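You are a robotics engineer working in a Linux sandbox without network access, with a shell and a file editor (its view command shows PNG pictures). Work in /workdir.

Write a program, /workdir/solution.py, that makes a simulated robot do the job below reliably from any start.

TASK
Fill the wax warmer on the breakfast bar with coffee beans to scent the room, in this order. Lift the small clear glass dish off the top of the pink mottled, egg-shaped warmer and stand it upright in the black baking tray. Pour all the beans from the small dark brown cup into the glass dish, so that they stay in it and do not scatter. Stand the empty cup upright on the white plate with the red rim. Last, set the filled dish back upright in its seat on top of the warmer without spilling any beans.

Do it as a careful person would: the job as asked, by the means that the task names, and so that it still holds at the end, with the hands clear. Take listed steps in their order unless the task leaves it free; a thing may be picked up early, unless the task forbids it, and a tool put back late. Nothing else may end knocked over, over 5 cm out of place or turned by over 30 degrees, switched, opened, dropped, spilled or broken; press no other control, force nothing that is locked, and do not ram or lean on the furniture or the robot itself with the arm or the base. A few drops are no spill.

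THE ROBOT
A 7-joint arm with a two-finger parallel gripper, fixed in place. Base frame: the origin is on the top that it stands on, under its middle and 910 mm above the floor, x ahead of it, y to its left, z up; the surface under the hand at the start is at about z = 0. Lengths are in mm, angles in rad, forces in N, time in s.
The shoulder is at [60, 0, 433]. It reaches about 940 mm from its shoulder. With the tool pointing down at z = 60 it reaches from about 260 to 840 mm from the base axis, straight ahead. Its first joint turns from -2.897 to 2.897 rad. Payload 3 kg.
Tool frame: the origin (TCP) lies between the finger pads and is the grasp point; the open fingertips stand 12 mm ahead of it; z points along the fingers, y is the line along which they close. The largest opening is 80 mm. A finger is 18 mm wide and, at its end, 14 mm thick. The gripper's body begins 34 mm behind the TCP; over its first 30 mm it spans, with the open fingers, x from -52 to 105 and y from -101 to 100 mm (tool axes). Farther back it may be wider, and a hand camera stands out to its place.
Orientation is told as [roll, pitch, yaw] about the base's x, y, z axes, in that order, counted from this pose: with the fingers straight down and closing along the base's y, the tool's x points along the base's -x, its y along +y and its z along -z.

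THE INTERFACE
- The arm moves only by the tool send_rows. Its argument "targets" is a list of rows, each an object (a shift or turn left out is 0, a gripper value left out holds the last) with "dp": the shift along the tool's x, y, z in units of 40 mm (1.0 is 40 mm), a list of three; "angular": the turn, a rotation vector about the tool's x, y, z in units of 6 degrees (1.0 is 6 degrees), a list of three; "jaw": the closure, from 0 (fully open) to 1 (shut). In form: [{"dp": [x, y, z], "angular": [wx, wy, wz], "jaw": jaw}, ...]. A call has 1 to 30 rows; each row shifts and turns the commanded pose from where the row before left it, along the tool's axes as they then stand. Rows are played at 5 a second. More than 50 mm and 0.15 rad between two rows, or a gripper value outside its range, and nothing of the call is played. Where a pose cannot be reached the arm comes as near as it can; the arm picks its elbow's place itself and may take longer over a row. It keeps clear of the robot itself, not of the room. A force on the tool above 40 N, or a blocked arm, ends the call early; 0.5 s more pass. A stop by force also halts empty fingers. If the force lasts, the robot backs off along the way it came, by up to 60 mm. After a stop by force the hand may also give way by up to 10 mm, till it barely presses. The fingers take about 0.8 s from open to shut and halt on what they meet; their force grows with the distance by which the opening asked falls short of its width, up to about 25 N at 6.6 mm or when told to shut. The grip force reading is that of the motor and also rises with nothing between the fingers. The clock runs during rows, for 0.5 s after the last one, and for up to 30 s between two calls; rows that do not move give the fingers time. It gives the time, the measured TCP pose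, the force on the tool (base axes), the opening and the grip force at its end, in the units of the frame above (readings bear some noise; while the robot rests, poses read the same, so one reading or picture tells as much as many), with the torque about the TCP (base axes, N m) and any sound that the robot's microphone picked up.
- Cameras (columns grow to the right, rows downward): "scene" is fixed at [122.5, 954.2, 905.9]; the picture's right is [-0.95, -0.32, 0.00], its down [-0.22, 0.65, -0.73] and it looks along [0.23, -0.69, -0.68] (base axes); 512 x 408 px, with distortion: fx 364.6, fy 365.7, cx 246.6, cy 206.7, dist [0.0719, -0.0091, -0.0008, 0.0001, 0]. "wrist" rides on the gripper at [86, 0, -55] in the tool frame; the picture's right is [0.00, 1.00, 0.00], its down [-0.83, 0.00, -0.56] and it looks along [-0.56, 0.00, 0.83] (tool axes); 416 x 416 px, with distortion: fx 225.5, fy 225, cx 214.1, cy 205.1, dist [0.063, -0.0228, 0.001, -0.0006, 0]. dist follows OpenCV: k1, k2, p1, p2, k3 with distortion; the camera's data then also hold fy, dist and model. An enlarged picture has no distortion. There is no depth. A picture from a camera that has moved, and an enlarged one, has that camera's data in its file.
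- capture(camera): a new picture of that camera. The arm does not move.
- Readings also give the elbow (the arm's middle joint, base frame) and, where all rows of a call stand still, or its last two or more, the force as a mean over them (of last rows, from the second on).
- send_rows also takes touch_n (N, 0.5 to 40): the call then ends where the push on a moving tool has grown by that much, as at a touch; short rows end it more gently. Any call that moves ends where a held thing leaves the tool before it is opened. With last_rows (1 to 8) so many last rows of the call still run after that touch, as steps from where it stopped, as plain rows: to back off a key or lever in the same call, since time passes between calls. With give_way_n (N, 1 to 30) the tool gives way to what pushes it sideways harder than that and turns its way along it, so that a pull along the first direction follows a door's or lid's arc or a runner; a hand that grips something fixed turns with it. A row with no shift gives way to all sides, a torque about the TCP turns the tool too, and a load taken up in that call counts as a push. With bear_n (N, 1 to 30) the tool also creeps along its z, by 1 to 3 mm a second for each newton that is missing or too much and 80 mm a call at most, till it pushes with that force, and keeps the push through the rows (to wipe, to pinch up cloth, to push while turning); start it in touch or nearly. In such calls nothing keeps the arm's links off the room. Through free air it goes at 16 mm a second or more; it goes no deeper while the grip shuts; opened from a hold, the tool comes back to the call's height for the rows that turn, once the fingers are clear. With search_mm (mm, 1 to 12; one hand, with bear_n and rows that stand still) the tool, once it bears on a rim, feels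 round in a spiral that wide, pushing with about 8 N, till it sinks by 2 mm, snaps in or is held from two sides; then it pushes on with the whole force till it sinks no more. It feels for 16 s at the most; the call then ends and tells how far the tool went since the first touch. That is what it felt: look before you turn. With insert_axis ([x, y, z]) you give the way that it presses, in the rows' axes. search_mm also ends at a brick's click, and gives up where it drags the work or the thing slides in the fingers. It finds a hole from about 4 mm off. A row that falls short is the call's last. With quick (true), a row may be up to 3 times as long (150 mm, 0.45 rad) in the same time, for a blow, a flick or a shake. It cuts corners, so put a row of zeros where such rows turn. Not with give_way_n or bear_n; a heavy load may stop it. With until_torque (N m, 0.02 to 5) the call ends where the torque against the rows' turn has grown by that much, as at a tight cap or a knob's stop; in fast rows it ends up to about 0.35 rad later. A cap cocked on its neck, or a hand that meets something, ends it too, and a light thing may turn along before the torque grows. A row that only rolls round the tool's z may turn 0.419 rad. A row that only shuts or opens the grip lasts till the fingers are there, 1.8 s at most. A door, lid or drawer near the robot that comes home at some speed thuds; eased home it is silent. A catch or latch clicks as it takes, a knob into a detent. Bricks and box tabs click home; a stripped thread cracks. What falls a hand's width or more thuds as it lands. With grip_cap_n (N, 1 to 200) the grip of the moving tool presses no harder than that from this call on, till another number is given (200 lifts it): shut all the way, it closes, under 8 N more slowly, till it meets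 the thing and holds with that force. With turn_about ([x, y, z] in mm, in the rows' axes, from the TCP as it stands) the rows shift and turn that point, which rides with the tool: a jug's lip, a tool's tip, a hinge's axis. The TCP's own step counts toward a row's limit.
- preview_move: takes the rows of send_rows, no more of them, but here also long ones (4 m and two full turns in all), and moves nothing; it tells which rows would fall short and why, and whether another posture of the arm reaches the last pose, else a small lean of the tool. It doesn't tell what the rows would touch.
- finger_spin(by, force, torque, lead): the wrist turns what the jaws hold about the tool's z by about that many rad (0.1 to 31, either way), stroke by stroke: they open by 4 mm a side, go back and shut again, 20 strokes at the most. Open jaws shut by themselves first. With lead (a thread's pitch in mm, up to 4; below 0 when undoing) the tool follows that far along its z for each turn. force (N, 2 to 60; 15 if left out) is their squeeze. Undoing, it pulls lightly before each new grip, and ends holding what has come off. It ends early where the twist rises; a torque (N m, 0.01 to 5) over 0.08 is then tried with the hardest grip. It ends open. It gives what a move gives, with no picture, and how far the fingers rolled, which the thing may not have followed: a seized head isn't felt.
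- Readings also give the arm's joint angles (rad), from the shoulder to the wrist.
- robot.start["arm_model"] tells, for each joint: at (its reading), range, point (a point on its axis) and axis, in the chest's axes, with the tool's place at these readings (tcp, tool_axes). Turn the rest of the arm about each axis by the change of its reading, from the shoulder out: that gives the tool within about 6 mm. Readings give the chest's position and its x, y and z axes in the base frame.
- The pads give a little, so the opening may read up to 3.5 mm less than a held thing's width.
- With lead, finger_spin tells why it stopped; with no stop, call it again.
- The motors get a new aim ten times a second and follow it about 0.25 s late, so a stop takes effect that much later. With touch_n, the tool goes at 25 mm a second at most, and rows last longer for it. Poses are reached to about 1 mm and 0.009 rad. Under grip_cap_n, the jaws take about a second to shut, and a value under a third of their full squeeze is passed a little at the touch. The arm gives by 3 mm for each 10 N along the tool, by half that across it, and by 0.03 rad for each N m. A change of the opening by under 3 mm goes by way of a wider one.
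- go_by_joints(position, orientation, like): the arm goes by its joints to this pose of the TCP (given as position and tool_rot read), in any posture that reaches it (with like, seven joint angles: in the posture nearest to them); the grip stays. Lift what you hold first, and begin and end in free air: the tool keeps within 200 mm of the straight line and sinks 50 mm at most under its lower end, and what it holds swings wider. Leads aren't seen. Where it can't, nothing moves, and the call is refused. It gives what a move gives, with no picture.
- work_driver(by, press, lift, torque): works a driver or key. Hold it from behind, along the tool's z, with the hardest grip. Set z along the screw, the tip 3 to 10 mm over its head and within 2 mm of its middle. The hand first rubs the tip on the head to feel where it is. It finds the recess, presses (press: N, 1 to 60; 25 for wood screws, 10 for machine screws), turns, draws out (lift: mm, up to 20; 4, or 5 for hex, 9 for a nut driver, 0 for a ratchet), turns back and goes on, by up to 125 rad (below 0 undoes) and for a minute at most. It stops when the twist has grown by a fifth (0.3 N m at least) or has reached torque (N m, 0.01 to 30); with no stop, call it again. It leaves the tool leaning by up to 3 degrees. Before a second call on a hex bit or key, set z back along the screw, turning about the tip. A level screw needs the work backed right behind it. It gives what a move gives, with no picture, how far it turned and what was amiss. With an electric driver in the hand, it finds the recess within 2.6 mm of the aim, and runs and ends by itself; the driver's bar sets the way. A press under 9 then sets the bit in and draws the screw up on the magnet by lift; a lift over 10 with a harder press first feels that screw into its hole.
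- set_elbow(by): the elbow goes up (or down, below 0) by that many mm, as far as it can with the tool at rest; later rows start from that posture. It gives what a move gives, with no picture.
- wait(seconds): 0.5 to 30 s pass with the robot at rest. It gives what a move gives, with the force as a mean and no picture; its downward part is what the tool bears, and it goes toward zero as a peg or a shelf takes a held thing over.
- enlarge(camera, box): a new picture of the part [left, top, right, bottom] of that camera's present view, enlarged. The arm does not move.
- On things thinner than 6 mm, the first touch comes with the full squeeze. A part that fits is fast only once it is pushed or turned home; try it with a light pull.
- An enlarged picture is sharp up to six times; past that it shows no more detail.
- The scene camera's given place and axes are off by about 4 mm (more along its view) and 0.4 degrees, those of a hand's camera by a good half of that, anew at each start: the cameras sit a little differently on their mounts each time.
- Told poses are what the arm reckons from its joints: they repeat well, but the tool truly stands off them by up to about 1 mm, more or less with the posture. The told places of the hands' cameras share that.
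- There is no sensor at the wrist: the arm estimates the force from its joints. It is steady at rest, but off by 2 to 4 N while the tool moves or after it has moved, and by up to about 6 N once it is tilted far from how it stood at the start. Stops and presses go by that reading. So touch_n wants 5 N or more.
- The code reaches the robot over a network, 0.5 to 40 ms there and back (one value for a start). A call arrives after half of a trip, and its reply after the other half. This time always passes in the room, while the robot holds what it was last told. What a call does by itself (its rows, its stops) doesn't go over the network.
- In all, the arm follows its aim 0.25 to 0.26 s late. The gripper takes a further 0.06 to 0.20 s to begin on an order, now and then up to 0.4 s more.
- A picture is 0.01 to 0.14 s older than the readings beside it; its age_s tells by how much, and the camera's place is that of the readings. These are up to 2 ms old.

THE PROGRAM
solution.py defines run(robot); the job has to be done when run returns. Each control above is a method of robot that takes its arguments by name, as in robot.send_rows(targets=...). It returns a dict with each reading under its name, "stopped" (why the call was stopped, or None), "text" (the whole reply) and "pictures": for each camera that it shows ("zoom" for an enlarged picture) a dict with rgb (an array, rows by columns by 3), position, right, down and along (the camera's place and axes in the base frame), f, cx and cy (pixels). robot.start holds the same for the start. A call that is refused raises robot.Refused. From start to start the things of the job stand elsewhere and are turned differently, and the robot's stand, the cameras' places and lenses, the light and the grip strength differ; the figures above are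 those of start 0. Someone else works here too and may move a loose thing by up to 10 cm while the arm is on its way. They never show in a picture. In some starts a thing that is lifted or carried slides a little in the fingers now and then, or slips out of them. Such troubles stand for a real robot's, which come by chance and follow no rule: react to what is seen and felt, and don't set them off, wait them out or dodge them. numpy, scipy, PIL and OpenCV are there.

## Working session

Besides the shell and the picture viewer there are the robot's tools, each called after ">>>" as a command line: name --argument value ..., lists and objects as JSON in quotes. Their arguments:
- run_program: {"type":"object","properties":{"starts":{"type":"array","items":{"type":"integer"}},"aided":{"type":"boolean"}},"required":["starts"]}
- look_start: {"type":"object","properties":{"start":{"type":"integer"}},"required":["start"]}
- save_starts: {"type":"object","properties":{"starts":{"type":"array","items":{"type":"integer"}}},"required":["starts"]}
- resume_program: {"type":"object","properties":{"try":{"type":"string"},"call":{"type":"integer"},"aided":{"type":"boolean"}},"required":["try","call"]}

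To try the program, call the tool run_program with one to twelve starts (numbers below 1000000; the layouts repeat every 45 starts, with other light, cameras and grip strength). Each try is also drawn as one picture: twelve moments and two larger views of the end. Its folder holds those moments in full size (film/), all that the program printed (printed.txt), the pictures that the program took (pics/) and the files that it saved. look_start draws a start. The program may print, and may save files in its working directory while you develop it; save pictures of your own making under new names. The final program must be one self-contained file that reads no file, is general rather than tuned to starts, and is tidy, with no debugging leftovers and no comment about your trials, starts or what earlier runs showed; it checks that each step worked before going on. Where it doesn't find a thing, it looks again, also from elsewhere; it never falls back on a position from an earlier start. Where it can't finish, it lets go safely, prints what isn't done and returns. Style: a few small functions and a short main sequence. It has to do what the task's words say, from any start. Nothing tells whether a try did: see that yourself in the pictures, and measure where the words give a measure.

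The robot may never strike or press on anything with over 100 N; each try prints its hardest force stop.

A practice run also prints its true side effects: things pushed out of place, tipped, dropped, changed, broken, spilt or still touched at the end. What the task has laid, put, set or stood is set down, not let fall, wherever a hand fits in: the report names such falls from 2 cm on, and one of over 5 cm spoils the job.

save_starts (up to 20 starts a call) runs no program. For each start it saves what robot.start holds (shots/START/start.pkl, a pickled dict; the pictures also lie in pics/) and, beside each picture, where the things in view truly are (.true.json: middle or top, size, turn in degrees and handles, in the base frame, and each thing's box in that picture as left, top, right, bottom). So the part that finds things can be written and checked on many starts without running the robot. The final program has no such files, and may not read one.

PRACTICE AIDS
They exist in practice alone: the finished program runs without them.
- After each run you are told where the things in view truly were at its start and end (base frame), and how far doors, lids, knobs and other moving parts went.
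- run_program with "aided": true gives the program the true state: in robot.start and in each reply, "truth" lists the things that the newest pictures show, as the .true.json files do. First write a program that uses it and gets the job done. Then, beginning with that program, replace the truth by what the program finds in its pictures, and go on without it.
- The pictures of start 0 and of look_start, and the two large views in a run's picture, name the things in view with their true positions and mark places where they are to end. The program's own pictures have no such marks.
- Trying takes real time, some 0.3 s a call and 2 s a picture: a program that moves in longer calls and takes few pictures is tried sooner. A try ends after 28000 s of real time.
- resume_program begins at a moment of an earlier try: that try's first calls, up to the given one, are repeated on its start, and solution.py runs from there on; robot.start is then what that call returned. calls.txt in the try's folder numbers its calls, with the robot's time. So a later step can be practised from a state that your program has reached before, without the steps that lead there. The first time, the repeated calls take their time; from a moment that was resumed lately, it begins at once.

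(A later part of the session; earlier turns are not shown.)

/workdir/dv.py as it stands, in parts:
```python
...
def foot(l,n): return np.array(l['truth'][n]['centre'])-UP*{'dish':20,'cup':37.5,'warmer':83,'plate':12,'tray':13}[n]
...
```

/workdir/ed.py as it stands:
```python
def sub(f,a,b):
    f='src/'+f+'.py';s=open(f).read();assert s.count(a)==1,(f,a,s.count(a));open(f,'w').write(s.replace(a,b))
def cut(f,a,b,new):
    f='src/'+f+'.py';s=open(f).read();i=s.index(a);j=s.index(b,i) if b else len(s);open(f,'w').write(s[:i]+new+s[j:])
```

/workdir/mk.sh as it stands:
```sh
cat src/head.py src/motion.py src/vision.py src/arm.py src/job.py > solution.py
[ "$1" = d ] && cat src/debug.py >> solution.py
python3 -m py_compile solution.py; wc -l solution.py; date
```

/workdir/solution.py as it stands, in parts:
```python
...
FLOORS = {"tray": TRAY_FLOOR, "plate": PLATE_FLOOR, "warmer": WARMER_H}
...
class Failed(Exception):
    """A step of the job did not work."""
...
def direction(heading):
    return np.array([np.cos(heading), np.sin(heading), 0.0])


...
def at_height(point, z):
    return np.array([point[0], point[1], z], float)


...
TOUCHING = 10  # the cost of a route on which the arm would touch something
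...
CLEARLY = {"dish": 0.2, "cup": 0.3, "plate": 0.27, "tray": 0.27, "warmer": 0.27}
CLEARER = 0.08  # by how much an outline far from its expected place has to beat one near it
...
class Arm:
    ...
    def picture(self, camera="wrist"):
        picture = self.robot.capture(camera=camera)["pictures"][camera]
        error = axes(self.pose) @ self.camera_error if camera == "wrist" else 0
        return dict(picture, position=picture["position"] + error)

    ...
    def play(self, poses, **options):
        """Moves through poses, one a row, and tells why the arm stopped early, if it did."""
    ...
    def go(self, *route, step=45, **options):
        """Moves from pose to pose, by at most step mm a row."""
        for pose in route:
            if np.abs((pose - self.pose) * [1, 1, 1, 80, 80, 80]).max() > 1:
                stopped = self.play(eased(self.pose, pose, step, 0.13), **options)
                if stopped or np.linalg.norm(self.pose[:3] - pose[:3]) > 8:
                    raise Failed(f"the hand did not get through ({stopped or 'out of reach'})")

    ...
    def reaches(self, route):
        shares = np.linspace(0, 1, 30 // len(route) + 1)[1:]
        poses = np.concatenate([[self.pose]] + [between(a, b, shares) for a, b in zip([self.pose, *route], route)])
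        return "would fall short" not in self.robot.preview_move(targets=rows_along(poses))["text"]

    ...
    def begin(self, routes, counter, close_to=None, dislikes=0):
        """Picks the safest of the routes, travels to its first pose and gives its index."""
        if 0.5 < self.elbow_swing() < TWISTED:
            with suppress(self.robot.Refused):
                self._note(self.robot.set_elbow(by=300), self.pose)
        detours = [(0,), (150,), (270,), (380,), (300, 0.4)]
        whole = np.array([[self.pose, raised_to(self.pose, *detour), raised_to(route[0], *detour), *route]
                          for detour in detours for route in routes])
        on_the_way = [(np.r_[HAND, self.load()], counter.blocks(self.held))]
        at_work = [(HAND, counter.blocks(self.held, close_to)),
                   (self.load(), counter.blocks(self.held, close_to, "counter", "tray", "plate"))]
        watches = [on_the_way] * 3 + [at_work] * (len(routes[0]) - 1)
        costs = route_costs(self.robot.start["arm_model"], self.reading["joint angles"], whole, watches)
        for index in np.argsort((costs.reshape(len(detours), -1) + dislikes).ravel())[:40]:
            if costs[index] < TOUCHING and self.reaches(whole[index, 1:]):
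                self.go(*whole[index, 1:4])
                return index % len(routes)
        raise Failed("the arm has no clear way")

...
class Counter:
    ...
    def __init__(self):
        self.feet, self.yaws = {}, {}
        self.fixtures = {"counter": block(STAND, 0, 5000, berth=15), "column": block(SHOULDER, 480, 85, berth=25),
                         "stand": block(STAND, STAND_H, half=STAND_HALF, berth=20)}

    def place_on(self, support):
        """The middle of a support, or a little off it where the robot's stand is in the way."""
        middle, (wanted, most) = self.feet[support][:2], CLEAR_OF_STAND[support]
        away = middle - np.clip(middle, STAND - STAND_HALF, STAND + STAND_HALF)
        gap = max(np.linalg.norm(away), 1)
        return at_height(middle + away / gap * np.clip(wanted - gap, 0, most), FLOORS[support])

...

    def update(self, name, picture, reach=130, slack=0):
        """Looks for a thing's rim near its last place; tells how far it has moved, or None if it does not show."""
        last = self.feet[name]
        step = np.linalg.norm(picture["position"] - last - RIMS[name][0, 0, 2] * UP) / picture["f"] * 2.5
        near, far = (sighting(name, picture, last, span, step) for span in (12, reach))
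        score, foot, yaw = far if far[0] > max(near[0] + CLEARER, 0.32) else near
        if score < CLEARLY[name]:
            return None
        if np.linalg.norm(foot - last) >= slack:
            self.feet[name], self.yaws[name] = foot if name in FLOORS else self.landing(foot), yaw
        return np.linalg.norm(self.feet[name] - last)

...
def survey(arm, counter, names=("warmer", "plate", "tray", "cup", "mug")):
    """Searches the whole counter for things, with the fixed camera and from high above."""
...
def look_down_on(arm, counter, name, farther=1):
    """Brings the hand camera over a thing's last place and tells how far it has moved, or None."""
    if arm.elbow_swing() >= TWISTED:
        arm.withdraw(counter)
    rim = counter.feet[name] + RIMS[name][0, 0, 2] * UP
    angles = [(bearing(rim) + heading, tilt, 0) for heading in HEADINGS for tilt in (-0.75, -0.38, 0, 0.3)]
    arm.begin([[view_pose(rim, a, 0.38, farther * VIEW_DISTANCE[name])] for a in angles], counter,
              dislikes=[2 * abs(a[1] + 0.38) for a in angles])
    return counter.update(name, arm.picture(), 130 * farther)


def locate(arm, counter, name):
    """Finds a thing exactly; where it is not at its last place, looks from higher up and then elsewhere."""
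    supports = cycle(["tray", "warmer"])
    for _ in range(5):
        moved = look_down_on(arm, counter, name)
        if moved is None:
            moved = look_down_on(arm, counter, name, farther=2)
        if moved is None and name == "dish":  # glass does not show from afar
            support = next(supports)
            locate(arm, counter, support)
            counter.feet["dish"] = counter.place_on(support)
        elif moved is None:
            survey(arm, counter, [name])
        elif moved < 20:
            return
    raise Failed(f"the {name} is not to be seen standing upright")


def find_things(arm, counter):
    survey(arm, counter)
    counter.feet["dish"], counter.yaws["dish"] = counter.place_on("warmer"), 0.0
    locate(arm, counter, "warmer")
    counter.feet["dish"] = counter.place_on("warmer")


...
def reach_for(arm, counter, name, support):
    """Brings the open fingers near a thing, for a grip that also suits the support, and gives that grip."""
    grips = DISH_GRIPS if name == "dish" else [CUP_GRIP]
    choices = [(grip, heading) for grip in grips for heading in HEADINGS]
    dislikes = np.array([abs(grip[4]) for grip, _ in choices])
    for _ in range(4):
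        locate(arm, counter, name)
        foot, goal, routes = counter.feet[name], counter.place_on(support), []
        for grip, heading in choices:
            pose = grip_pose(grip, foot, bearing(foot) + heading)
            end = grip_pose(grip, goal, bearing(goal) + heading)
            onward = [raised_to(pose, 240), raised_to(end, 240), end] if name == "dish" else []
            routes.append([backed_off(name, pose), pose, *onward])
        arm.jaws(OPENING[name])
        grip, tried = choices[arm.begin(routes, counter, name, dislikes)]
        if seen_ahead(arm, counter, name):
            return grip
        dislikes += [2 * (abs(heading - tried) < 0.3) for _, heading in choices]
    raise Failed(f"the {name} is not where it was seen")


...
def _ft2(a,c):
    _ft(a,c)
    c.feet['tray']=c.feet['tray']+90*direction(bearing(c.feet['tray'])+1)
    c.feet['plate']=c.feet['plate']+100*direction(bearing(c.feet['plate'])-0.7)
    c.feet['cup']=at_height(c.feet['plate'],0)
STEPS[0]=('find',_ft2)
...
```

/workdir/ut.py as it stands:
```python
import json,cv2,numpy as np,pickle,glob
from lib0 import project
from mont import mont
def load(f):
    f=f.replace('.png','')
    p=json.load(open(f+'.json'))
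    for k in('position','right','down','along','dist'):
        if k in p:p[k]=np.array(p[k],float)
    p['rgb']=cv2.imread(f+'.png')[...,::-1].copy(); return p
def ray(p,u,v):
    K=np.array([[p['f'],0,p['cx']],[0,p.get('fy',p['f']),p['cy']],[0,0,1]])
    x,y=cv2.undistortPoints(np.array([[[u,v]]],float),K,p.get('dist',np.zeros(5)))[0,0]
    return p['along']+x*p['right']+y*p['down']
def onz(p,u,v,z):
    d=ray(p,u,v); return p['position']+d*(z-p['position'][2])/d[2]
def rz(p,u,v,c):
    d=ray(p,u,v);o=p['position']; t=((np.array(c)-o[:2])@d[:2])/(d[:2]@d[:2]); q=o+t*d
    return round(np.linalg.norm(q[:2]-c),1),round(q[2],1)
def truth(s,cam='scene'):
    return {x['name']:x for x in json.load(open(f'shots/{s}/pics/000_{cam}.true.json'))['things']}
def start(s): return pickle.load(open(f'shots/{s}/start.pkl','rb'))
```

```bash
cd /workdir && for s in 135 154; do echo "=== $s"; cat runs/017_start$s/printed.txt | head -20; grep -E "@|##|!!" runs/017_start$s/dbg.txt | cut -c1-170 | head -70; done
```

```text
=== 135
Trouble: the dish slipped out of the fingers.
Trouble: the cup is not to be seen standing upright.
Trouble: the dish slipped out of the fingers.
Trouble: the dish is not where it was seen.
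Trouble: the dish is not where it was seen.
Trouble: the dish is not where it was seen.
Trouble: the dish is not where it was seen.
Not done: set the dish back on the warmer; draw the hand clear.
   @survey {'warmer': [-32.0, -20.0], 'plate': [-1.5, -9.0], 'tray': [-1.5, -1.8], 'cup': [-7.5, -4.5], 'mug': [240.0, -19.0, 0.0]}
   @update warmer pic 18 moved 39.1 scores [0.24, 0.44] err [1.4, 0.4]
   @update warmer pic 21 moved 2.1 scores [0.47, 0.47] err [0.4, -1.4]
   @update tray pic 25 moved 88.0 scores [0.16, 0.6] err [0.7, 0.4]
   @update tray pic 28 moved 0.8 scores [0.69, 0.69] err [-0.1, 0.4]
   @update dish pic 31 moved 1.6 scores [0.3, 0.3] err [-0.5, -0.2]
   @ahead dish pic 35 True 0.31 [-0.4, -1.0] err [0.0, -0.2]
   ## FAULT aheaddish
   @update dish pic 38 moved 1.0 scores [0.27, 0.27] err [-0.9, -0.2]
   @ahead dish pic 42 True 0.36 [-1.0, -1.2] err [-0.2, -0.0]
   ## FAULT lose1
   @grip dish pic 49 [0.01, 0.08] [0.0, 38.7, 29.0] 0.0 err [-1.1, -1.2, 53.4] lean -0.3 0
   @update tray pic 58 moved 0.0 scores [0.68, 0.68] err [-0.1, 0.4]
   @update dish pic 63 moved None scores [0.08, 0.2] err [-329.5, 63.6]
   @update dish pic 66 moved None scores [0.16, 0.24] err [-329.5, 63.6]
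   @update tray pic 70 moved 0.0 scores [0.68, 0.68] err [-0.1, 0.4]
   @update dish pic 74 moved None scores [0.03, 0.23] err [-327.1, 51.4]
   @update dish pic 78 moved None scores [0.07, 0.24] err [-327.1, 51.4]
   @update warmer pic 82 moved 0.5 scores [0.46, 0.46] err [0.7, -1.9]
   @update dish pic 85 moved 1.9 scores [0.29, 0.29] err [-0.8, -0.6]
   @ahead dish pic 89 True 0.31 [-0.4, -1.6] err [0.0, -0.3]
   !! MOVED dish [820.0, 260.0, 185.0] [816.0, 263.0, 186.0] tilt 1 call 91 hand was [787, 238, 194] now [787.3, 237.6, 193.9]
   @grip dish pic 93 [0.23, 0.23] [-5.8, 38.0, 29.0] 0.0 err [0.3, 0.3, -0.3] lean 0.2 1
   @update tray pic 96 moved 0.0 scores [0.56, 0.56] err [-0.1, 0.4]
   @grip dish pic 98 [0.33, 0.33] [-6.8, 38.9, 30.7] 0.0 err [2.1, 0.6, -1.9] lean 0.3 1
   @update tray pic 106 moved 0.0 scores [0.69, 0.69] err [-0.1, 0.4]
   @update dish pic 109 moved 1.6 scores [0.76, 0.76] err [-0.0, 0.1]
   @update cup pic 113 moved None scores [0.09, 0.25] err [-277.1, 524.3]
   @update cup pic 118 moved 259.8 scores [0.12, 0.36] err [-155.0, 753.6]
   @update cup pic 122 moved None scores [0.1, 0.25] err [-155.0, 753.6]
   @update cup pic 126 moved 235.2 scores [0.2, 0.35] err [-384.0, 700.0]
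   @update cup pic 129 moved None scores [0.15, 0.25] err [-384.0, 700.0]
   @update cup pic 133 moved 240.8 scores [0.22, 0.36] err [-230.7, 885.7]
   @update cup pic 137 moved None scores [0.09, 0.27] err [-230.7, 885.7]
   @update cup pic 140 moved 111.2 scores [0.14, 0.34] err [-120.0, 875.1]
   @update cup pic 143 moved None scores [0.14, 0.26] err [-120.0, 875.1]
   @update cup pic 147 moved None scores [0.23, 0.31] err [-120.0, 875.1]
   @survey {'warmer': [0.7, -1.9], 'plate': [75.9, 54.3], 'tray': [-0.1, 0.4], 'cup': [-7.8, -4.5], 'mug': [-10.0, 19.0], 'dish': [-0.0, 0.1]}
   @update cup pic 167 moved 9.3 scores [0.67, 0.67] err [0.7, -0.6]
   @ahead cup pic 172 True 0.5 [-1.6, 0.2] err [0.6, -1.5]
   ## FAULT aheadcup
   @update cup pic 176 moved 1.4 scores [0.67, 0.67] err [0.4, -0.1]
   @ahead cup pic 181 True 0.54 [-1.5, 0.2] err [0.7, -0.8]
   @grip cup pic 185 [0.6, 0.6] [-2.8, 0.0, 62.3] 43.5 err [-0.6, 0.1, 1.5] lean -1.5 1
   @grip cup pic 189 [0.58, 0.58] [-0.9, 0.0, 63.8] 42.2 err [0.1, -0.6, 0.2] lean 64.1 67
   @update dish pic 190 moved 1.0 scores [0.39, 0.39] err [0.4, -0.8]
   @grip cup pic 193 [0.61, 0.61] [-1.8, 0.0, 63.4] 42.2 err [0.0, -0.2, -0.2] lean 92.2 95
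   @update plate pic 203 moved 92.7 scores [0.09, 0.43] err [0.0, 1.0]
   @update plate pic 207 moved 0.0 scores [0.53, 0.53] err [0.0, 1.0]
   @grip cup pic 209 [0.55, 0.55] [-3.5, 0.0, 62.4] 43.5 err [-0.6, -0.9, 1.3] lean 1.4 3
   @update plate pic 219 moved 0.4 scores [0.68, 0.68] err [0.5, 1.0]
   @update cup pic 223 moved 0.6 scores [0.77, 0.77] err [-0.4, -0.5]
   @update warmer pic 228 moved 0.2 scores [0.45, 0.45] err [0.9, -1.9]
   @update dish pic 232 moved 0.8 scores [0.76, 0.76] err [0.3, -0.0]
   @ahead dish pic 236 True 0.62 [-0.6, 0.4] err [0.0, -0.3]
   ## FAULT lose0
   @grip dish pic 243 [0.04, 0.2] [0.0, 38.7, 29.0] 0.0 err [-11.4, 5.0, 54.0] lean 0.2 0
   @update warmer pic 253 moved 3.0 scores [0.46, 0.46] err [-1.0, 0.4]
   @update dish pic 258 moved 170.7 scores [0.17, 0.36] err [316.3, -40.2]
   @update dish pic 263 moved None scores [0.2, 0.21] err [316.3, -40.2]
   @update dish pic 267 moved 9.1 scores [0.42, 0.42] err [321.9, -47.4]
   @ahead dish pic 271 False 0.16 [0.1, 3.6] err [321.9, -47.4]
   @update dish pic 274 moved None scores [0.2, 0.22] err [321.9, -47.4]
   @update dish pic 278 moved 1.9 scores [0.43, 0.43] err [322.9, -49.0]
   @ahead dish pic 282 False 0.17 [-6.1, 3.0] err [322.9, -49.0]
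   @update dish pic 285 moved 10.2 scores [0.21, 0.22] err [332.3, -52.9]
   @ahead dish pic 292 False 0.12 [-16.2, -7.2] err [332.3, -52.9]
   @update dish pic 298 moved 15.2 scores [0.21, 0.21] err [321.0, -42.6]
   @ahead dish pic 304 False 0.13 [-11.4, 15.4] err [321.0, -42.6]
   @update warmer pic 308 moved 0.7 scores [0.45, 0.45] err [-1.5, 0.9]
=== 154
Trouble: the dish slid to the fingertips.
Trouble: the cup is not where it was seen.
Trouble: the cup is not where it was seen.
Trouble: the cup is not where it was seen.
Trouble: the cup is not where it was seen.
Trouble: the cup is not where it was seen.
Not done: pour the beans into the dish; stand the cup on the plate; set the dish back on the warmer; draw the hand clear.
   @survey {'warmer': [18.0, 14.0], 'plate': [1.2, -1.5], 'tray': [8.5, -1.2], 'cup': [7.8, -3.5], 'mug': [-62.5, -302.8, 0.0]}
   @update warmer pic 21 moved 20.7 scores [0.43, 0.45] err [1.2, 2.0]
   @update warmer pic 25 moved 2.9 scores [0.46, 0.46] err [-1.5, 0.8]
   @update tray pic 29 moved 96.5 scores [0.19, 0.44] err [0.6, -3.0]
   @update tray pic 33 moved 0.8 scores [0.68, 0.68] err [0.6, -2.3]
   @update dish pic 38 moved 1.6 scores [0.3, 0.3] err [-0.8, 2.3]
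   @ahead dish pic 45 True 0.45 [1.5, -1.2] err [-0.6, 1.3]
   ## FAULT aheaddish
   @update dish pic 51 moved 1.0 scores [0.31, 0.31] err [-0.7, 2.3]
   @ahead dish pic 55 True 0.33 [-1.0, -0.4] err [-1.0, 1.8]
   ## FAULT lose1
   @grip dish pic 62 [0.14, 0.26] [11.8, 39.1, 48.5] -45.0 err [1.9, 2.2, 29.0] lean 0.0 0
   @update tray pic 69 moved 0.0 scores [0.68, 0.68] err [0.6, -2.3]
   @update dish pic 72 moved 2.1 scores [0.32, 0.32] err [-0.3, 2.0]
   @ahead dish pic 79 True 0.46 [1.0, -1.8] err [-0.4, 1.0]
   @grip dish pic 83 [0.4, 0.4] [0.0, 38.0, 29.6] 22.0 err [0.0, 0.2, 0.5] lean -0.1 1
   @update tray pic 88 moved 0.0 scores [0.51, 0.51] err [0.6, -2.3]
   @grip dish pic 90 [0.28, 0.28] [6.0, 36.6, 26.6] 22.0 err [-5.3, -2.6, 4.7] lean -0.0 4
   @update tray pic 100 moved 1.1 scores [0.68, 0.68] err [1.3, -1.5]
   @update dish pic 104 moved 6.9 scores [0.74, 0.74] err [0.6, -0.0]
   @update cup pic 108 moved None scores [0.08, 0.22] err [283.1, 524.4]
   @update cup pic 112 moved 272.3 scores [0.06, 0.42] err [133.5, 296.9]
   @update cup pic 116 moved 39.6 scores [0.13, 0.55] err [112.8, 263.2]
   @update cup pic 119 moved 7.4 scores [0.59, 0.59] err [108.8, 256.9]
   @ahead cup pic 123 False 0.14 [8.5, 2.6] err [108.8, 256.9]
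   @update cup pic 127 moved 0.8 scores [0.58, 0.58] err [108.3, 256.2]
   @ahead cup pic 132 False 0.17 [5.4, 2.0] err [108.3, 256.2]
   @update cup pic 135 moved 0.0 scores [0.59, 0.59] err [108.3, 256.2]
   @ahead cup pic 140 False 0.24 [12.6, 9.6] err [108.3, 256.2]
   @update cup pic 143 moved 0.2 scores [0.6, 0.6] err [108.1, 256.2]
   @ahead cup pic 148 False 0.28 [17.8, -13.0] err [108.1, 256.2]
   @update cup pic 153 moved 0.3 scores [0.59, 0.59] err [108.3, 256.4]
   @ahead cup pic 157 False 0.12 [9.5, 2.9] err [108.3, 256.4]
   @update cup pic 161 moved 0.2 scores [0.59, 0.59] err [108.3, 256.6]
   @ahead cup pic 166 False 0.24 [12.4, 9.8] err [108.3, 256.6]
   @update cup pic 170 moved 0.5 scores [0.6, 0.6] err [108.3, 256.2]
   @ahead cup pic 174 False 0.16 [5.5, 1.2] err [108.3, 256.2]
   @update cup pic 177 moved 0.0 scores [0.59, 0.59] err [108.3, 256.2]
   @ahead cup pic 182 False 0.29 [17.8, -12.6] err [108.3, 256.2]
   @update cup pic 187 moved 0.3 scores [0.58, 0.58] err [108.6, 256.4]
   @ahead cup pic 191 False 0.13 [8.8, 3.0] err [108.6, 256.4]
   @update cup pic 194 moved 0.2 scores [0.58, 0.58] err [108.6, 256.2]
   @ahead cup pic 198 False 0.17 [6.4, 2.0] err [108.6, 256.2]
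   @update cup pic 202 moved 0.3 scores [0.59, 0.59] err [108.3, 255.9]
   @ahead cup pic 206 False 0.25 [11.9, 10.1] err [108.3, 255.9]
   @update cup pic 209 moved 0.2 scores [0.59, 0.59] err [108.3, 256.2]
   @ahead cup pic 214 False 0.28 [17.8, -12.8] err [108.3, 256.2]
   @update cup pic 219 moved 0.0 scores [0.6, 0.6] err [108.3, 256.2]
   @ahead cup pic 224 False 0.13 [9.5, 3.5] err [108.3, 256.2]
   @update cup pic 227 moved 0.0 scores [0.59, 0.59] err [108.3, 256.2]
   @ahead cup pic 231 False 0.17 [6.1, 1.9] err [108.3, 256.2]
   @update cup pic 234 moved 0.3 scores [0.59, 0.59] err [108.1, 256.4]
   @ahead cup pic 239 False 0.24 [11.1, 8.5] err [108.1, 256.4]
   @update cup pic 242 moved 0.2 scores [0.6, 0.6] err [108.3, 256.4]
   @ahead cup pic 247 False 0.29 [17.2, -12.9] err [108.3, 256.4]
   @update cup pic 252 moved 0.2 scores [0.59, 0.59] err [108.1, 256.4]
   @ahead cup pic 256 False 0.12 [17.8, 0.2] err [108.1, 256.4]
   @update cup pic 260 moved 0.3 scores [0.58, 0.58] err [108.4, 256.2]
   @ahead cup pic 264 False 0.17 [5.6, 2.0] err [108.4, 256.2]
   @update cup pic 268 moved 0.5 scores [0.58, 0.58] err [107.9, 256.2]
   @ahead cup pic 273 False 0.24 [12.0, 8.9] err [107.9, 256.2]
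   @update cup pic 276 moved 0.2 scores [0.6, 0.6] err [108.1, 256.2]
   @ahead cup pic 281 False 0.29 [17.8, -13.0] err [108.1, 256.2]
```

```bash
cd /workdir && cat dv.py; cat mock.py | head -60; ls runs | tail -60 | tr '\n' ' '; ls runs/016_start*/ | head -30
```

```text
exec(''.join(open(f'src/{n}.py').read() for n in('head','motion','vision','arm','job')))
from ut import load,mont,truth,start
import json,glob
def shot(run,n):
    L={l['n']:l for l in json.load(open(f'runs/{run}/log.json'))};l=L[n]
    p=load(sorted(glob.glob(f'runs/{run}/pics/*.png'))[2:][list(L).index(n)]);l['pose']=np.array(l['pose'])
    if p['rgb'].shape[0]==416: p['position']=p['position']+axes(l['pose'])@l['err']
    return p,l
def shots(pat):
    for d in sorted(glob.glob(f'runs/{pat}')):
        F=sorted(glob.glob(d+'/pics/*.png'))[2:]
        for l,f in zip(json.load(open(d+'/log.json')),F):
            l['run']=d[5:];l['file']=f;l['pose']=np.array(l['pose']);yield l
def pic(l):
    p=load(l['file'])
    if p['rgb'].shape[0]==416: p['position']=p['position']+axes(l['pose'])@l['err']
    return p
def foot(l,n): return np.array(l['truth'][n]['centre'])-UP*{'dish':20,'cup':37.5,'warmer':83,'plate':12,'tray':13}[n]
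def draw(p,outs,k=1.5):
    im=cv2.resize(p['rgb'][...,::-1],None,fx=k,fy=k,interpolation=cv2.INTER_CUBIC);im=(255*(im/255)**.7).astype(np.uint8)
    for o,col in outs:
        u,v=project(p,o[:,0])
        for a,b in zip(u,v): cv2.circle(im,(int((a+.5)*k),int((b+.5)*k)),1,col,-1)
    return im
exec(open('dv.py').read())
import pickle,sys
L=pickle.load(open('layouts.pkl','rb'))
class Fake:
    class Refused(Exception): pass
    def __init__(s,st):
        s.start=st;s.m=st['arm_model'];s.q=np.array([st['joint angles']]);s.p=np.array(st['position'],float)
        s.R=Rotation.from_euler('xyz',st['tool_rot']).as_matrix()@TOOL_DOWN;s.w=80
    def pose(s): return np.r_[s.p,Rotation.from_matrix(s.R@TOOL_DOWN).as_euler('ZXY')[[0,2,1]]*[1,-1,1]]
    def rep(s,st=None): return {'position':s.p.copy(),'tool_rot':Rotation.from_matrix(s.R@TOOL_DOWN).as_euler('xyz'),'gripper_width':s.w,'joint angles':s.q[0].copy(),'stopped':st}
    def send_rows(s,targets,touch_n=None):
        for t in targets:
            if 'jaw' in t: s.w=80*(1-t['jaw']) if t['jaw']<1 else (5 if s.w<40 else 69);continue
            s.p=s.p+s.R@t['dp']*40;s.R=s.R@Rotation.from_rotvec(np.array(t['angular'])*6,degrees=True).as_matrix()
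            s.q,_=follow(s.m,s.q,s.pose()[None])
            if touch_n==5.5 and s.p[2]<s.z0-24: return s.rep('touch')
        s.z0=s.p[2];return s.rep()
    def set_elbow(s,by):
        for _ in range(6):
            s.q[0,2]*=0.75;s.q,_=follow(s.m,s.q,s.pose()[None])
        return s.rep()
    def preview_move(s,targets): return {'text':''}
C=[];rc=route_costs
def route_costs(*a):
    r=rc(*a);C.append((sys._getframe(2).f_code.co_name,round(float(r.min()),1)));return r
Arm.picture=lambda s,c=0:None;Arm.check_grip=lambda s:None;Counter.update=lambda *a,**k:0
seen_ahead=holds_beans=lambda *a:True;hand_camera_error=lambda *a:np.zeros(3)
def search(n,p,t): return (T[n],Y[n]) if n in T else None
def wall_behind(w,p): return block(w+(GAP-40+200)*direction(Y['warmer']),2000,half=(200,300),yaw=Y['warmer'])
GAP=180
def setup(s,jit,seed):
    global T,Y
    rng=np.random.default_rng(seed*100+s)
    while 1:
        T={n:at_height(np.array(L[s][n]['centre'])+rng.uniform(-jit,jit,3),0) for n in('tray','plate','cup')};T['warmer']=at_height(L[s]['dish']['centre'],0)
        Y={n:0. for n in T};Y['tray']=np.radians(L[s]['tray']['yaw']);Y['warmer']=np.radians(L[s]['dish']['yaw']+90)
        g=lambda n:np.hypot(*np.maximum(np.abs(T[n][:2]-STAND)-STAND_HALF,0))
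        if not jit or(g('plate')>28 and g('tray')>60 and np.linalg.norm(T['cup']-T['warmer'])>130 and np.linalg.norm(T['cup']-T['tray'])>220): break
if __name__=='__main__':
    jit,seed=int(sys.argv[1]),int(sys.argv[2])
    for s in eval(sys.argv[3]):
        setup(s,jit,seed);C.clear();print(s,end=' ');run(Fake(start(s)));print('    ',[c for c in C if c[1]>2],flush=True)
011_start33 011_start35 011_start40 011_start41 011_start9 012_start21 012_start33 012_start9 013_start107 013_start112 013_start113 013_start116 013_start118 013_start119 013_start120 013_start125 013_start130 013_start131 013_start92 013_start96 014_start100 014_start101 014_start102 014_start103 014_start104 014_start119 014_start90 014_start91 014_start93 014_start94 014_start95 014_start98 015_start105 015_start106 015_start108 015_start109 015_start110 015_start114 015_start115 015_start117 015_start121 015_start122 015_start136 015_start97 016_start111 016_start123 016_start124 016_start126 016_start127 016_start128 016_start129 016_start132 016_start133 016_start134 016_start145 016_start99 017_start135 017_start141 017_start151 017_start154 runs/016_start111/:
calls.txt
dbg.txt
film
film.png
log.json
pics
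printed.txt
solution.py

runs/016_start123/:
calls.txt
dbg.txt
film
film.png
log.json
pics
printed.txt
solution.py

runs/016_start124/:
calls.txt
dbg.txt
film
film.png
log.json
pics
printed.txt
solution.py
```

```bash
cd /workdir && cat runs/017_start141/printed.txt | head -20; n=$(grep -n "FAULT lose0" runs/017_start141/dbg.txt | cut -d: -f1); grep -n -E "FAULT|!!" runs/017_start141/dbg.txt | cut -c1-200 | head -30
```

```text
Trouble: the dish slipped out of the fingers.
Trouble: the dish is not where it was seen.
Trouble: the dish is not where it was seen.
Trouble: the dish is not where it was seen.
Trouble: the dish is not where it was seen.
Not done: stand the dish in the tray; pour the beans into the dish; stand the cup on the plate; set the dish back on the warmer; draw the hand clear.
45:   ## FAULT aheaddish
60:   !! MOVED dish [920.0, 160.0, 185.0] [924.0, 159.0, 186.0] tilt 1 call 63 hand was [900, 129, 194] now [899.4, 128.5, 193.8]
63:   ## FAULT lose1
91:   !! MOVED cup [675.0, 56.0, 38.0] [675.0, 108.0, 38.0] tilt 0 call 92 hand was [665, -19, 77] now [706.2, 76.6, 84.5]
107:   !! MOVED tray [575.0, 324.0, 13.0] [564.0, 335.0, 13.0] tilt 0 call 107 hand was [699, 62, 77] now [683.7, 146.9, 83.5]
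108:   !! MOVED cup [675.0, 108.0, 38.0] [651.0, 156.0, 43.0] tilt 14 call 107 hand was [699, 62, 77] now [683.7, 146.9, 83.5]
112:   !! MOVED cup [651.0, 156.0, 43.0] [655.0, 147.0, 38.0] tilt 0 call 110 hand was [684, 147, 84] now [708.8, 64.6, 76.2]
124:   !! MOVED tray [564.0, 335.0, 13.0] [546.0, 358.0, 13.0] tilt 0 call 121 hand was [693, 109, 77] now [687.4, 157.7, 84.3]
125:   !! MOVED cup [655.0, 147.0, 38.0] [641.0, 188.0, 39.0] tilt 2 call 121 hand was [693, 109, 77] now [687.4, 157.7, 84.3]
141:   !! MOVED tray [546.0, 358.0, 13.0] [501.0, 402.0, 13.0] tilt 0 call 136 hand was [656, 134, 81] now [632.2, 219.5, 88.3]
142:   !! MOVED cup [640.0, 186.0, 38.0] [590.0, 241.0, 44.0] tilt 15 call 136 hand was [656, 134, 81] now [632.2, 219.5, 88.3]
145:   !! MOVED cup [590.0, 241.0, 44.0] [601.0, 238.0, 38.0] tilt 0 call 138 hand was [632, 220, 88] now [631.8, 218.9, 118.0]
165:   !! MOVED tray [501.0, 402.0, 13.0] [492.0, 411.0, 13.0] tilt 0 call 157 hand was [648, 208, 78] now [623.3, 267.1, 84.7]
166:   !! MOVED cup [601.0, 238.0, 38.0] [579.0, 252.0, 43.0] tilt 13 call 157 hand was [648, 208, 78] now [623.3, 267.1, 84.7]
170:   !! MOVED cup [579.0, 251.0, 43.0] [577.0, 245.0, 38.0] tilt 0 call 160 hand was [623, 267, 85] now [645.1, 183.3, 76.3]
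182:   !! MOVED tray [492.0, 411.0, 13.0] [487.0, 419.0, 13.0] tilt 0 call 171 hand was [610, 201, 77] now [609.4, 262.4, 86.0]
183:   !! MOVED cup [577.0, 245.0, 38.0] [570.0, 265.0, 48.0] tilt 43 call 171 hand was [610, 201, 77] now [609.4, 262.4, 86.0]
188:   !! MOVED cup [570.0, 265.0, 48.0] [586.0, 239.0, 38.0] tilt 0 call 175 hand was [609, 263, 86] now [614.2, 191.7, 73.5]
194:   !! MOVED tray [487.0, 419.0, 13.0] [482.0, 424.0, 13.0] tilt 0 call 180 hand was [617, 192, 77] now [582.0, 270.2, 83.9]
195:   !! MOVED cup [586.0, 239.0, 38.0] [549.0, 254.0, 46.0] tilt 20 call 180 hand was [617, 192, 77] now [582.0, 270.2, 83.9]
199:   !! MOVED cup [549.0, 254.0, 46.0] [560.0, 247.0, 38.0] tilt 0 call 183 hand was [582, 270, 84] now [635.9, 196.7, 76.4]
211:   !! MOVED tray [482.0, 424.0, 13.0] [479.0, 427.0, 13.0] tilt 0 call 194 hand was [604, 215, 77] now [539.8, 267.3, 83.5]
212:   !! MOVED cup [560.0, 247.0, 38.0] [515.0, 229.0, 38.0] tilt 0 call 194 hand was [604, 215, 77] now [539.8, 267.3, 83.5]
235:   !! MOVED cup [515.0, 229.0, 38.0] [516.0, 185.0, 38.0] tilt 0 call 216 hand was [524, 282, 77] now [545.1, 216.1, 83.2]
250:   !! MOVED cup [516.0, 185.0, 38.0] [526.0, 142.0, 38.0] tilt 0 call 230 hand was [525, 235, 77] now [548.1, 182.2, 84.6]
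265:   !! MOVED cup [526.0, 142.0, 38.0] [539.0, 109.0, 38.0] tilt 0 call 244 hand was [527, 192, 77] now [555.4, 158.7, 84.2]
279:   !! MOVED cup [539.0, 109.0, 38.0] [519.0, 81.0, 38.0] tilt 0 call 257 hand was [544, 161, 77] now [523.5, 141.8, 84.1]
298:   !! MOVED cup [519.0, 81.0, 38.0] [500.0, 125.0, 38.0] tilt 0 call 275 hand was [555, 30, 78] now [541.1, 108.5, 84.0]
313:   !! MOVED cup [500.0, 125.0, 38.0] [488.0, 157.0, 38.0] tilt 0 call 289 hand was [544, 92, 77] now [538.2, 139.7, 84.7]
317:   !! MOVED cup [488.0, 157.0, 38.0] [490.0, 161.0, 38.0] tilt 0 call 292 hand was [538, 140, 85] now [534.7, 68.3, 76.2]
```

```bash
cd /workdir && sed -n 62,112p runs/017_start141/dbg.txt | cut -c1-190; sed -n 88,94p runs/017_start141/calls.txt | cut -c1-200
```

```text
64 114.9 [898, 129, 232] [-34, 22, 6] F [-3, -2, -1] w 3.3 q [0.4, 1.1, -0.4, 1.0, 0.2, 0.7, 0.8] inhand [1, 38, 15] tilt 1   
   ## FAULT lose1
65 116.3 [898, 129, 233] [-34, 22, 6] F [-3, -2, -2] w 16.5 q [0.4, 1.1, -0.4, 1.0, 0.2, 0.7, 0.8] inhand [18, 20, 47] tilt 0   
66 117.2 [893, 131, 247] [-34, 22, 6] F [-1, -1, 0] w 16.5 q [0.4, 1.1, -0.4, 1.0, 0.2, 0.7, 0.8] inhand [18, 19, 62] tilt 0   
67 118.1 [893, 131, 247] [-34, 22, 6] F [-1, -1, 0] w 0.0 q [0.4, 1.1, -0.4, 1.0, 0.2, 0.7, 0.8] inhand [18, 19, 62] tilt 0   
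   @grip dish pic 68 [0.05, 0.14] [0.0, -38.7, 29.0] 22.0 err [1.8, 13.7, 53.0] lean 0.0 0
   cost 0.14 n 108
70 120.2 [757, 110, 300] [-34, 22, 6] F [0, -1, 0] w 0.0 q [0.7, 0.6, -0.5, 1.9, 0.1, 0.5, 0.8] inhand [-51, 107, 158] tilt 0   
71 121.3 [757, 109, 300] [-34, 22, 6] F [-1, -1, 0] w 26.1 q [0.7, 0.6, -0.5, 1.9, 0.1, 0.5, 0.8]    
72 123.1 [757, 109, 356] [-34, 22, 6] F [0, -2, 0] w 26.1 q [0.7, 0.5, -0.6, 1.8, 0.1, 0.6, 0.8]    
73 124.4 [757, 110, 386] [-34, 22, 6] F [0, -2, -1] w 26.1 q [0.7, 0.4, -0.6, 1.8, 0.1, 0.6, 0.8]    
74 125.5 [757, 110, 386] [-34, 22, 6] F [1, 0, 0] w 26.1 q [0.6, 0.4, -0.4, 1.8, -0.1, 0.6, 0.9]  ELBOW  
   cost 0.01 n 403
76 129.2 [619, 279, 272] [-43, -22, 0] F [2, -1, -2] w 26.1 q [0.5, 0.5, -0.1, 1.8, 0.4, 1.1, 0.9]    
   @update tray pic 77 moved 3.2 scores [0.67, 0.67] err [-1.1, -1.0]
   cost 0.03 n 185
79 133.9 [775, 83, 149] [-94, -22, 0] F [1, 0, -3] w 26.1 q [0.2, 0.9, -0.2, 1.4, 0.7, 0.9, 1.2]    
80 135.1 [775, 83, 78] [-94, -22, 0] F [0, -1, -2] w 26.1 q [0.2, 1.1, -0.2, 1.4, 0.8, 0.8, 1.2]    
   @update dish pic 81 moved None scores [0.1, 0.21] err [-134.3, -7.4]
   cost 0.01 n 236
83 137.8 [774, 82, 150] [-94, -22, 0] F [-1, 1, -3] w 26.1 q [0.2, 0.9, -0.2, 1.5, 0.7, 0.9, 1.2]    
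84 138.7 [775, 82, 196] [-94, -22, 0] F [1, 0, -1] w 26.1 q [0.2, 0.8, -0.2, 1.5, 0.7, 0.9, 1.2]    
   @update dish pic 85 moved 155.5 scores [0.08, 0.44] err [-252.0, -109.0]
   cost 0.02 n 410
87 142.2 [665, -20, 78] [-86, -22, 0] F [0, 0, 0] w 26.1 q [0.1, 0.8, -0.2, 1.8, 0.8, 0.7, 0.8]    
88 142.9 [665, -20, 77] [-86, -22, 0] F [0, 0, 0] w 26.1 q [0.1, 0.8, -0.2, 1.8, 0.8, 0.7, 0.8]    
   @update dish pic 89 moved 19.4 scores [0.24, 0.28] err [-239.0, -94.7]
90 144.5 [665, -19, 77] [-86, -22, 0] F [0, 0, -1] w 26.1 q [0.1, 0.8, -0.2, 1.8, 0.8, 0.7, 0.8]    
   cost 0.06 n 1304
   !! MOVED cup [675.0, 56.0, 38.0] [675.0, 108.0, 38.0] tilt 0 call 92 hand was [665, -19, 77] now [706.2, 76.6, 84.5]
92 151.2 [706, 77, 84] [-55, 0, -6] F [2, 0, -1] w 26.1 q [0.4, 0.9, -0.3, 1.6, 0.4, 0.7, 0.9]    
   @ahead dish pic 93 False 0.14 [-11.4, 16.0] err [-239.0, -94.7]
   cost 0.01 n 409
95 154.6 [696, -1, 77] [-70, -22, 0] F [1, 1, -2] w 26.1 q [0.1, 0.9, -0.2, 1.6, 0.6, 0.9, 0.7]    
96 155.3 [694, -1, 77] [-70, -22, 0] F [1, 0, -3] w 26.1 q [0.1, 0.9, -0.2, 1.6, 0.6, 0.9, 0.7]    
   @update dish pic 97 moved None scores [0.11, 0.24] err [-239.0, -94.7]
   cost 0.01 n 409
99 157.8 [693, -2, 150] [-70, -22, 0] F [2, -1, -2] w 26.1 q [0.1, 0.8, -0.2, 1.7, 0.6, 1.0, 0.7]    
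100 158.7 [695, -2, 198] [-70, -22, 0] F [0, -1, -2] w 26.1 q [0.1, 0.7, -0.2, 1.7, 0.6, 1.0, 0.8]    
   @update dish pic 101 moved 61.3 scores [0.05, 0.54] err [-239.6, -33.4]
   cost 0.01 n 409
103 161.9 [699, 62, 77] [-64, -22, 0] F [1, -1, -1] w 26.1 q [0.2, 0.9, -0.1, 1.6, 0.6, 0.9, 0.7]    
   @update dish pic 104 moved 6.0 scores [0.32, 0.32] err [-242.2, -38.8]
105 163.5 [699, 62, 77] [-64, -22, 0] F [1, 0, -1] w 26.1 q [0.2, 0.9, -0.1, 1.6, 0.6, 0.9, 0.7]    
   cost 0.06 n 1290
   !! MOVED tray [575.0, 324.0, 13.0] [564.0, 335.0, 13.0] tilt 0 call 107 hand was [699, 62, 77] now [683.7, 146.9, 83.5]
   !! MOVED cup [675.0, 108.0, 38.0] [651.0, 156.0, 43.0] tilt 14 call 107 hand was [699, 62, 77] now [683.7, 146.9, 83.5]
107 170.7 [684, 147, 84] [-20, 0, -6] F [0, 0, -1] w 26.1 q [0.5, 0.9, -0.3, 1.7, 0.2, 0.6, 0.5]    
   @ahead dish pic 108 False 0.16 [-15.8, 15.0] err [-242.2, -38.8]
   cost 0.01 n 410
   !! MOVED cup [651.0, 156.0, 43.0] [655.0, 147.0, 38.0] tilt 0 call 110 hand was [684, 147, 84] now [708.8, 64.6, 76.2]
88 142.9 s send_rows
89 142.9 s capture
90 144.5 s send_rows
91 148.1 s preview_move
92 151.2 s send_rows
93 151.2 s capture
94 152.1 s preview_move
```

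```bash
cd /workdir && tail -20 runs/017_start135/solution.py | head -3; cp -r src src_017 && cat > e1.py <<'E'
from ed import *
sub('arm','''            if costs[index] < TOUCHING and self.reaches(whole[index, 1:]):
                self.go(''','''            if costs[index] < TOUCHING and self.reaches(whole[index, 1:]):
                if self.held:  # a still row tells whether it is held yet
                    self.play([self.pose])
                self.go(''')
sub('arm','''    def update(self, name, picture, reach=130, slack=0):
''','''    def occupied(self, name, foot):
        """Whether another round thing, whose rim could pass for this one's, stands at the foot."""
        others = self.feet.keys() - {name, "tray", "plate"}
        return name not in FLOORS and any(np.linalg.norm(self.feet[other] - foot) < 65 for other in others)

    def update(self, name, picture, slack=0):
''')
sub('arm','''for span in (12, reach))''','''for span in (12, 130))''')
sub('arm','''        if score < CLEARLY[name]:
            return None
        if np.linalg''','''        if score < CLEARLY[name] or self.occupied(name, foot):
            return None
        if np.linalg''')
sub('job','''counter.update(name, arm.picture(), 130 * farther)''','''counter.update(name, arm.picture())''')
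cut('job','def locate(','def find_things','''def seen_from_above(arm, counter, name):
    """Whether a thing shows near its last place, from close by or higher up; a new place is looked at twice."""
    last = counter.feet[name]
    for farther in (1, 2):
        moved = look_down_on(arm, counter, name, farther)
        if moved is not None and moved >= 20:
            moved = look_down_on(arm, counter, name)
        if moved is None:
            counter.feet[name] = last
        elif moved < 20:
            return True
    return False


def look_elsewhere(arm, counter, name):
    """Finds a rough place for a missing thing. Glass does not show from afar, so the dish's supports are tried."""
    if name == "dish":
        support = next(counter.dish_supports)
        locate(arm, counter, support)
        counter.feet["dish"] = counter.place_on(support)
    else:
        survey(arm, counter, [name])


def locate(arm, counter, name):
    for _ in range(3):
        if seen_from_above(arm, counter, name):
            return
        look_elsewhere(arm, counter, name)
    raise Failed(f"the {name} is not to be seen standing upright")


''')
sub('job','''for _, heading in choices]
    raise Failed(f"the {name} is not where''','''for _, heading in choices]
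    look_elsewhere(arm, counter, name)
    raise Failed(f"the {name} is not where''')
sub('arm','''        self.feet, self.yaws = {}, {}
''','''        self.feet, self.yaws, self.dish_supports = {}, {}, cycle(["tray", "warmer"])
''')
E
python3 e1.py && sh mk.sh d && tail -19 runs/017_start135/solution.py > src/fault.py && head -3 src/fault.py
```

```text
    finally: json.dump(_LOG,open('log.json','w'));_p('cpu',time.process_time())
_done=set()
def _once(k):
874 solution.py
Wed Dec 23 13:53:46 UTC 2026
_done=set()
def _once(k):
    if k in _done: return False
```

```bash
cd /workdir && cat > e1.py <<'E'
from ed import *
sub('arm','''        score, foot, yaw = far if far[0] > max(near[0] + CLEARER, 0.32) else near
        if score < CLEARLY[name] or self.occupied(name, foot):
''','''        has_moved = far[0] > max(near[0] + CLEARER, 0.32) and not self.occupied(name, far[1])
        score, foot, yaw = far if has_moved else near
        if score < CLEARLY[name]:
''')
sub('fault',"c.feet['cup']=at_height(c.feet['plate'],0)","c.feet['cup']=c.feet['cup']+100*direction(c.feet['cup'][0])")
E
python3 e1.py && sh mk.sh d && cat src/fault.py >> solution.py && python3 -m py_compile solution.py
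```

```text
875 solution.py
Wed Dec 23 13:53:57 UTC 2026
```

>>> run_program --starts '[135,141,151,154]' --aided true

```text
start 135: the program ran to its end; ended at 313 s after 206 calls; force stops 0; side effects: none; picture: runs/018_start135/film.png
truly, at the start (base frame, mm): wax dish middle [820.0, 260.0, 185.0], turned -90.0 degrees; baking tray middle [493.0, 311.0, 13.0], turned 34.0 degrees; coffee bean cup middle [488.0, -69.0, 38.0], turned 88.0 degrees; side plate middle [135.0, 401.0, 12.0], turned 77.0 degrees
truly, at the end (base frame, mm): wax dish middle [819.0, 261.0, 185.0], turned -40.0 degrees; baking tray middle [493.0, 311.0, 13.0], turned 34.0 degrees; coffee bean cup middle [137.0, 403.0, 47.0], turned 161.0 degrees; side plate middle [135.0, 401.0, 12.0], turned 77.0 degrees
truly, parts that move: wax warmer button slides from 0 (shut) to 3 (open) mm: -0 at the start, -0 to -0 on the way, -0 at the end; odds and ends drawer slides from 0 (shut) to 220 (open) mm: 0 at the start, 0 to 0 on the way, 0 at the end; glazed cupboard door turns from 0 (shut) to 100 (open) degrees: 0 at the start, 0 to 0 on the way, 0 at the end
Trouble: the dish slipped out of the fingers.
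Trouble: the dish slipped out of the fingers.
Done: the filled dish sits on the warmer and the empty cup stands on the plate.

start 141: the program ran to its end; ended at 365 s after 243 calls; force stops 0; side effects: none; picture: runs/018_start141/film.png
truly, at the start (base frame, mm): wax dish middle [920.0, 160.0, 185.0], turned -90.0 degrees; baking tray middle [575.0, 324.0, 13.0], turned 145.0 degrees; coffee bean cup middle [675.0, 56.0, 38.0], turned 145.0 degrees; side plate middle [209.0, 317.0, 12.0], turned 30.0 degrees
truly, at the end (base frame, mm): wax dish middle [917.0, 162.0, 185.0], turned -136.0 degrees; baking tray middle [575.0, 324.0, 13.0], turned 145.0 degrees; coffee bean cup middle [210.0, 318.0, 47.0], turned -124.0 degrees; side plate middle [209.0, 317.0, 12.0], turned 30.0 degrees
truly, parts that move: odds and ends drawer slides from 0 (shut) to 220 (open) mm: 0 at the start, 0 to 0 on the way, 0 at the end; wax warmer button slides from 0 (shut) to 3 (open) mm: -0 at the start, -0 to -0 on the way, -0 at the end; glazed cupboard door turns from 0 (shut) to 100 (open) degrees: 0 at the start, 0 to 0 on the way, 0 at the end
Trouble: the dish slipped out of the fingers.
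Trouble: the cup slipped out of the fingers.
Trouble: the dish slipped out of the fingers.
Done: the filled dish sits on the warmer and the empty cup stands on the plate.

start 151: the program ran to its end; ended at 381 s after 240 calls; force stops 0; side effects: none; picture: runs/018_start151/film.png
truly, at the start (base frame, mm): wax dish middle [679.0, 410.0, 185.0], turned -45.0 degrees; baking tray middle [418.0, 331.0, 13.0], turned 46.0 degrees; coffee bean cup middle [650.0, 144.0, 38.0], turned 111.0 degrees; side plate middle [320.0, -85.0, 12.0], turned 69.0 degrees
truly, at the end (base frame, mm): wax dish middle [681.0, 413.0, 185.0], turned 71.0 degrees; baking tray middle [418.0, 331.0, 13.0], turned 46.0 degrees; coffee bean cup middle [320.0, -88.0, 47.0], turned 94.0 degrees; side plate middle [320.0, -85.0, 12.0], turned 69.0 degrees
truly, parts that move: wax warmer button slides from 0 (shut) to 3 (open) mm: -0 at the start, -0 to -0 on the way, -0 at the end; odds and ends drawer slides from 0 (shut) to 220 (open) mm: 0 at the start, 0 to 0 on the way, 0 at the end; glazed cupboard door turns from 0 (shut) to 100 (open) degrees: 0 at the start, 0 to 0 on the way, 0 at the end
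Trouble: the dish slipped out of the fingers.
Trouble: the arm has no clear way.
Trouble: the dish slipped out of the fingers.
Done: the filled dish sits on the warmer and the empty cup stands on the plate.

start 154: the program ran to its end; ended at 444 s after 267 calls; force stops 0; side effects: none; picture: runs/018_start154/film.png
truly, at the start (base frame, mm): wax dish middle [210.0, -870.0, 185.0], turned 180.0 degrees; baking tray middle [115.0, -491.0, 13.0], turned -179.0 degrees; coffee bean cup middle [14.0, -748.0, 38.0], turned 46.0 degrees; side plate middle [265.0, -127.0, 12.0], turned -16.0 degrees
truly, at the end (base frame, mm): wax dish middle [209.0, -870.0, 185.0], turned 150.0 degrees; baking tray middle [115.0, -491.0, 13.0], turned -179.0 degrees; coffee bean cup middle [265.0, -125.0, 47.0], turned -141.0 degrees; side plate middle [265.0, -127.0, 12.0], turned -16.0 degrees
truly, parts that move: odds and ends drawer slides from 0 (shut) to 220 (open) mm: 0 at the start, 0 to 0 on the way, 0 at the end; wax warmer button slides from 0 (shut) to 3 (open) mm: -0 at the start, -0 to -0 on the way, -0 at the end; glazed cupboard door turns from 0 (shut) to 100 (open) degrees: 0 at the start, 0 to 0 on the way, 0 at the end
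Trouble: the dish slipped out of the fingers.
Trouble: the cup slipped out of the fingers.
Trouble: the dish slipped out of the fingers.
Trouble: the dish slipped out of the fingers.
Done: the filled dish sits on the warmer and the empty cup stands on the plate.
```

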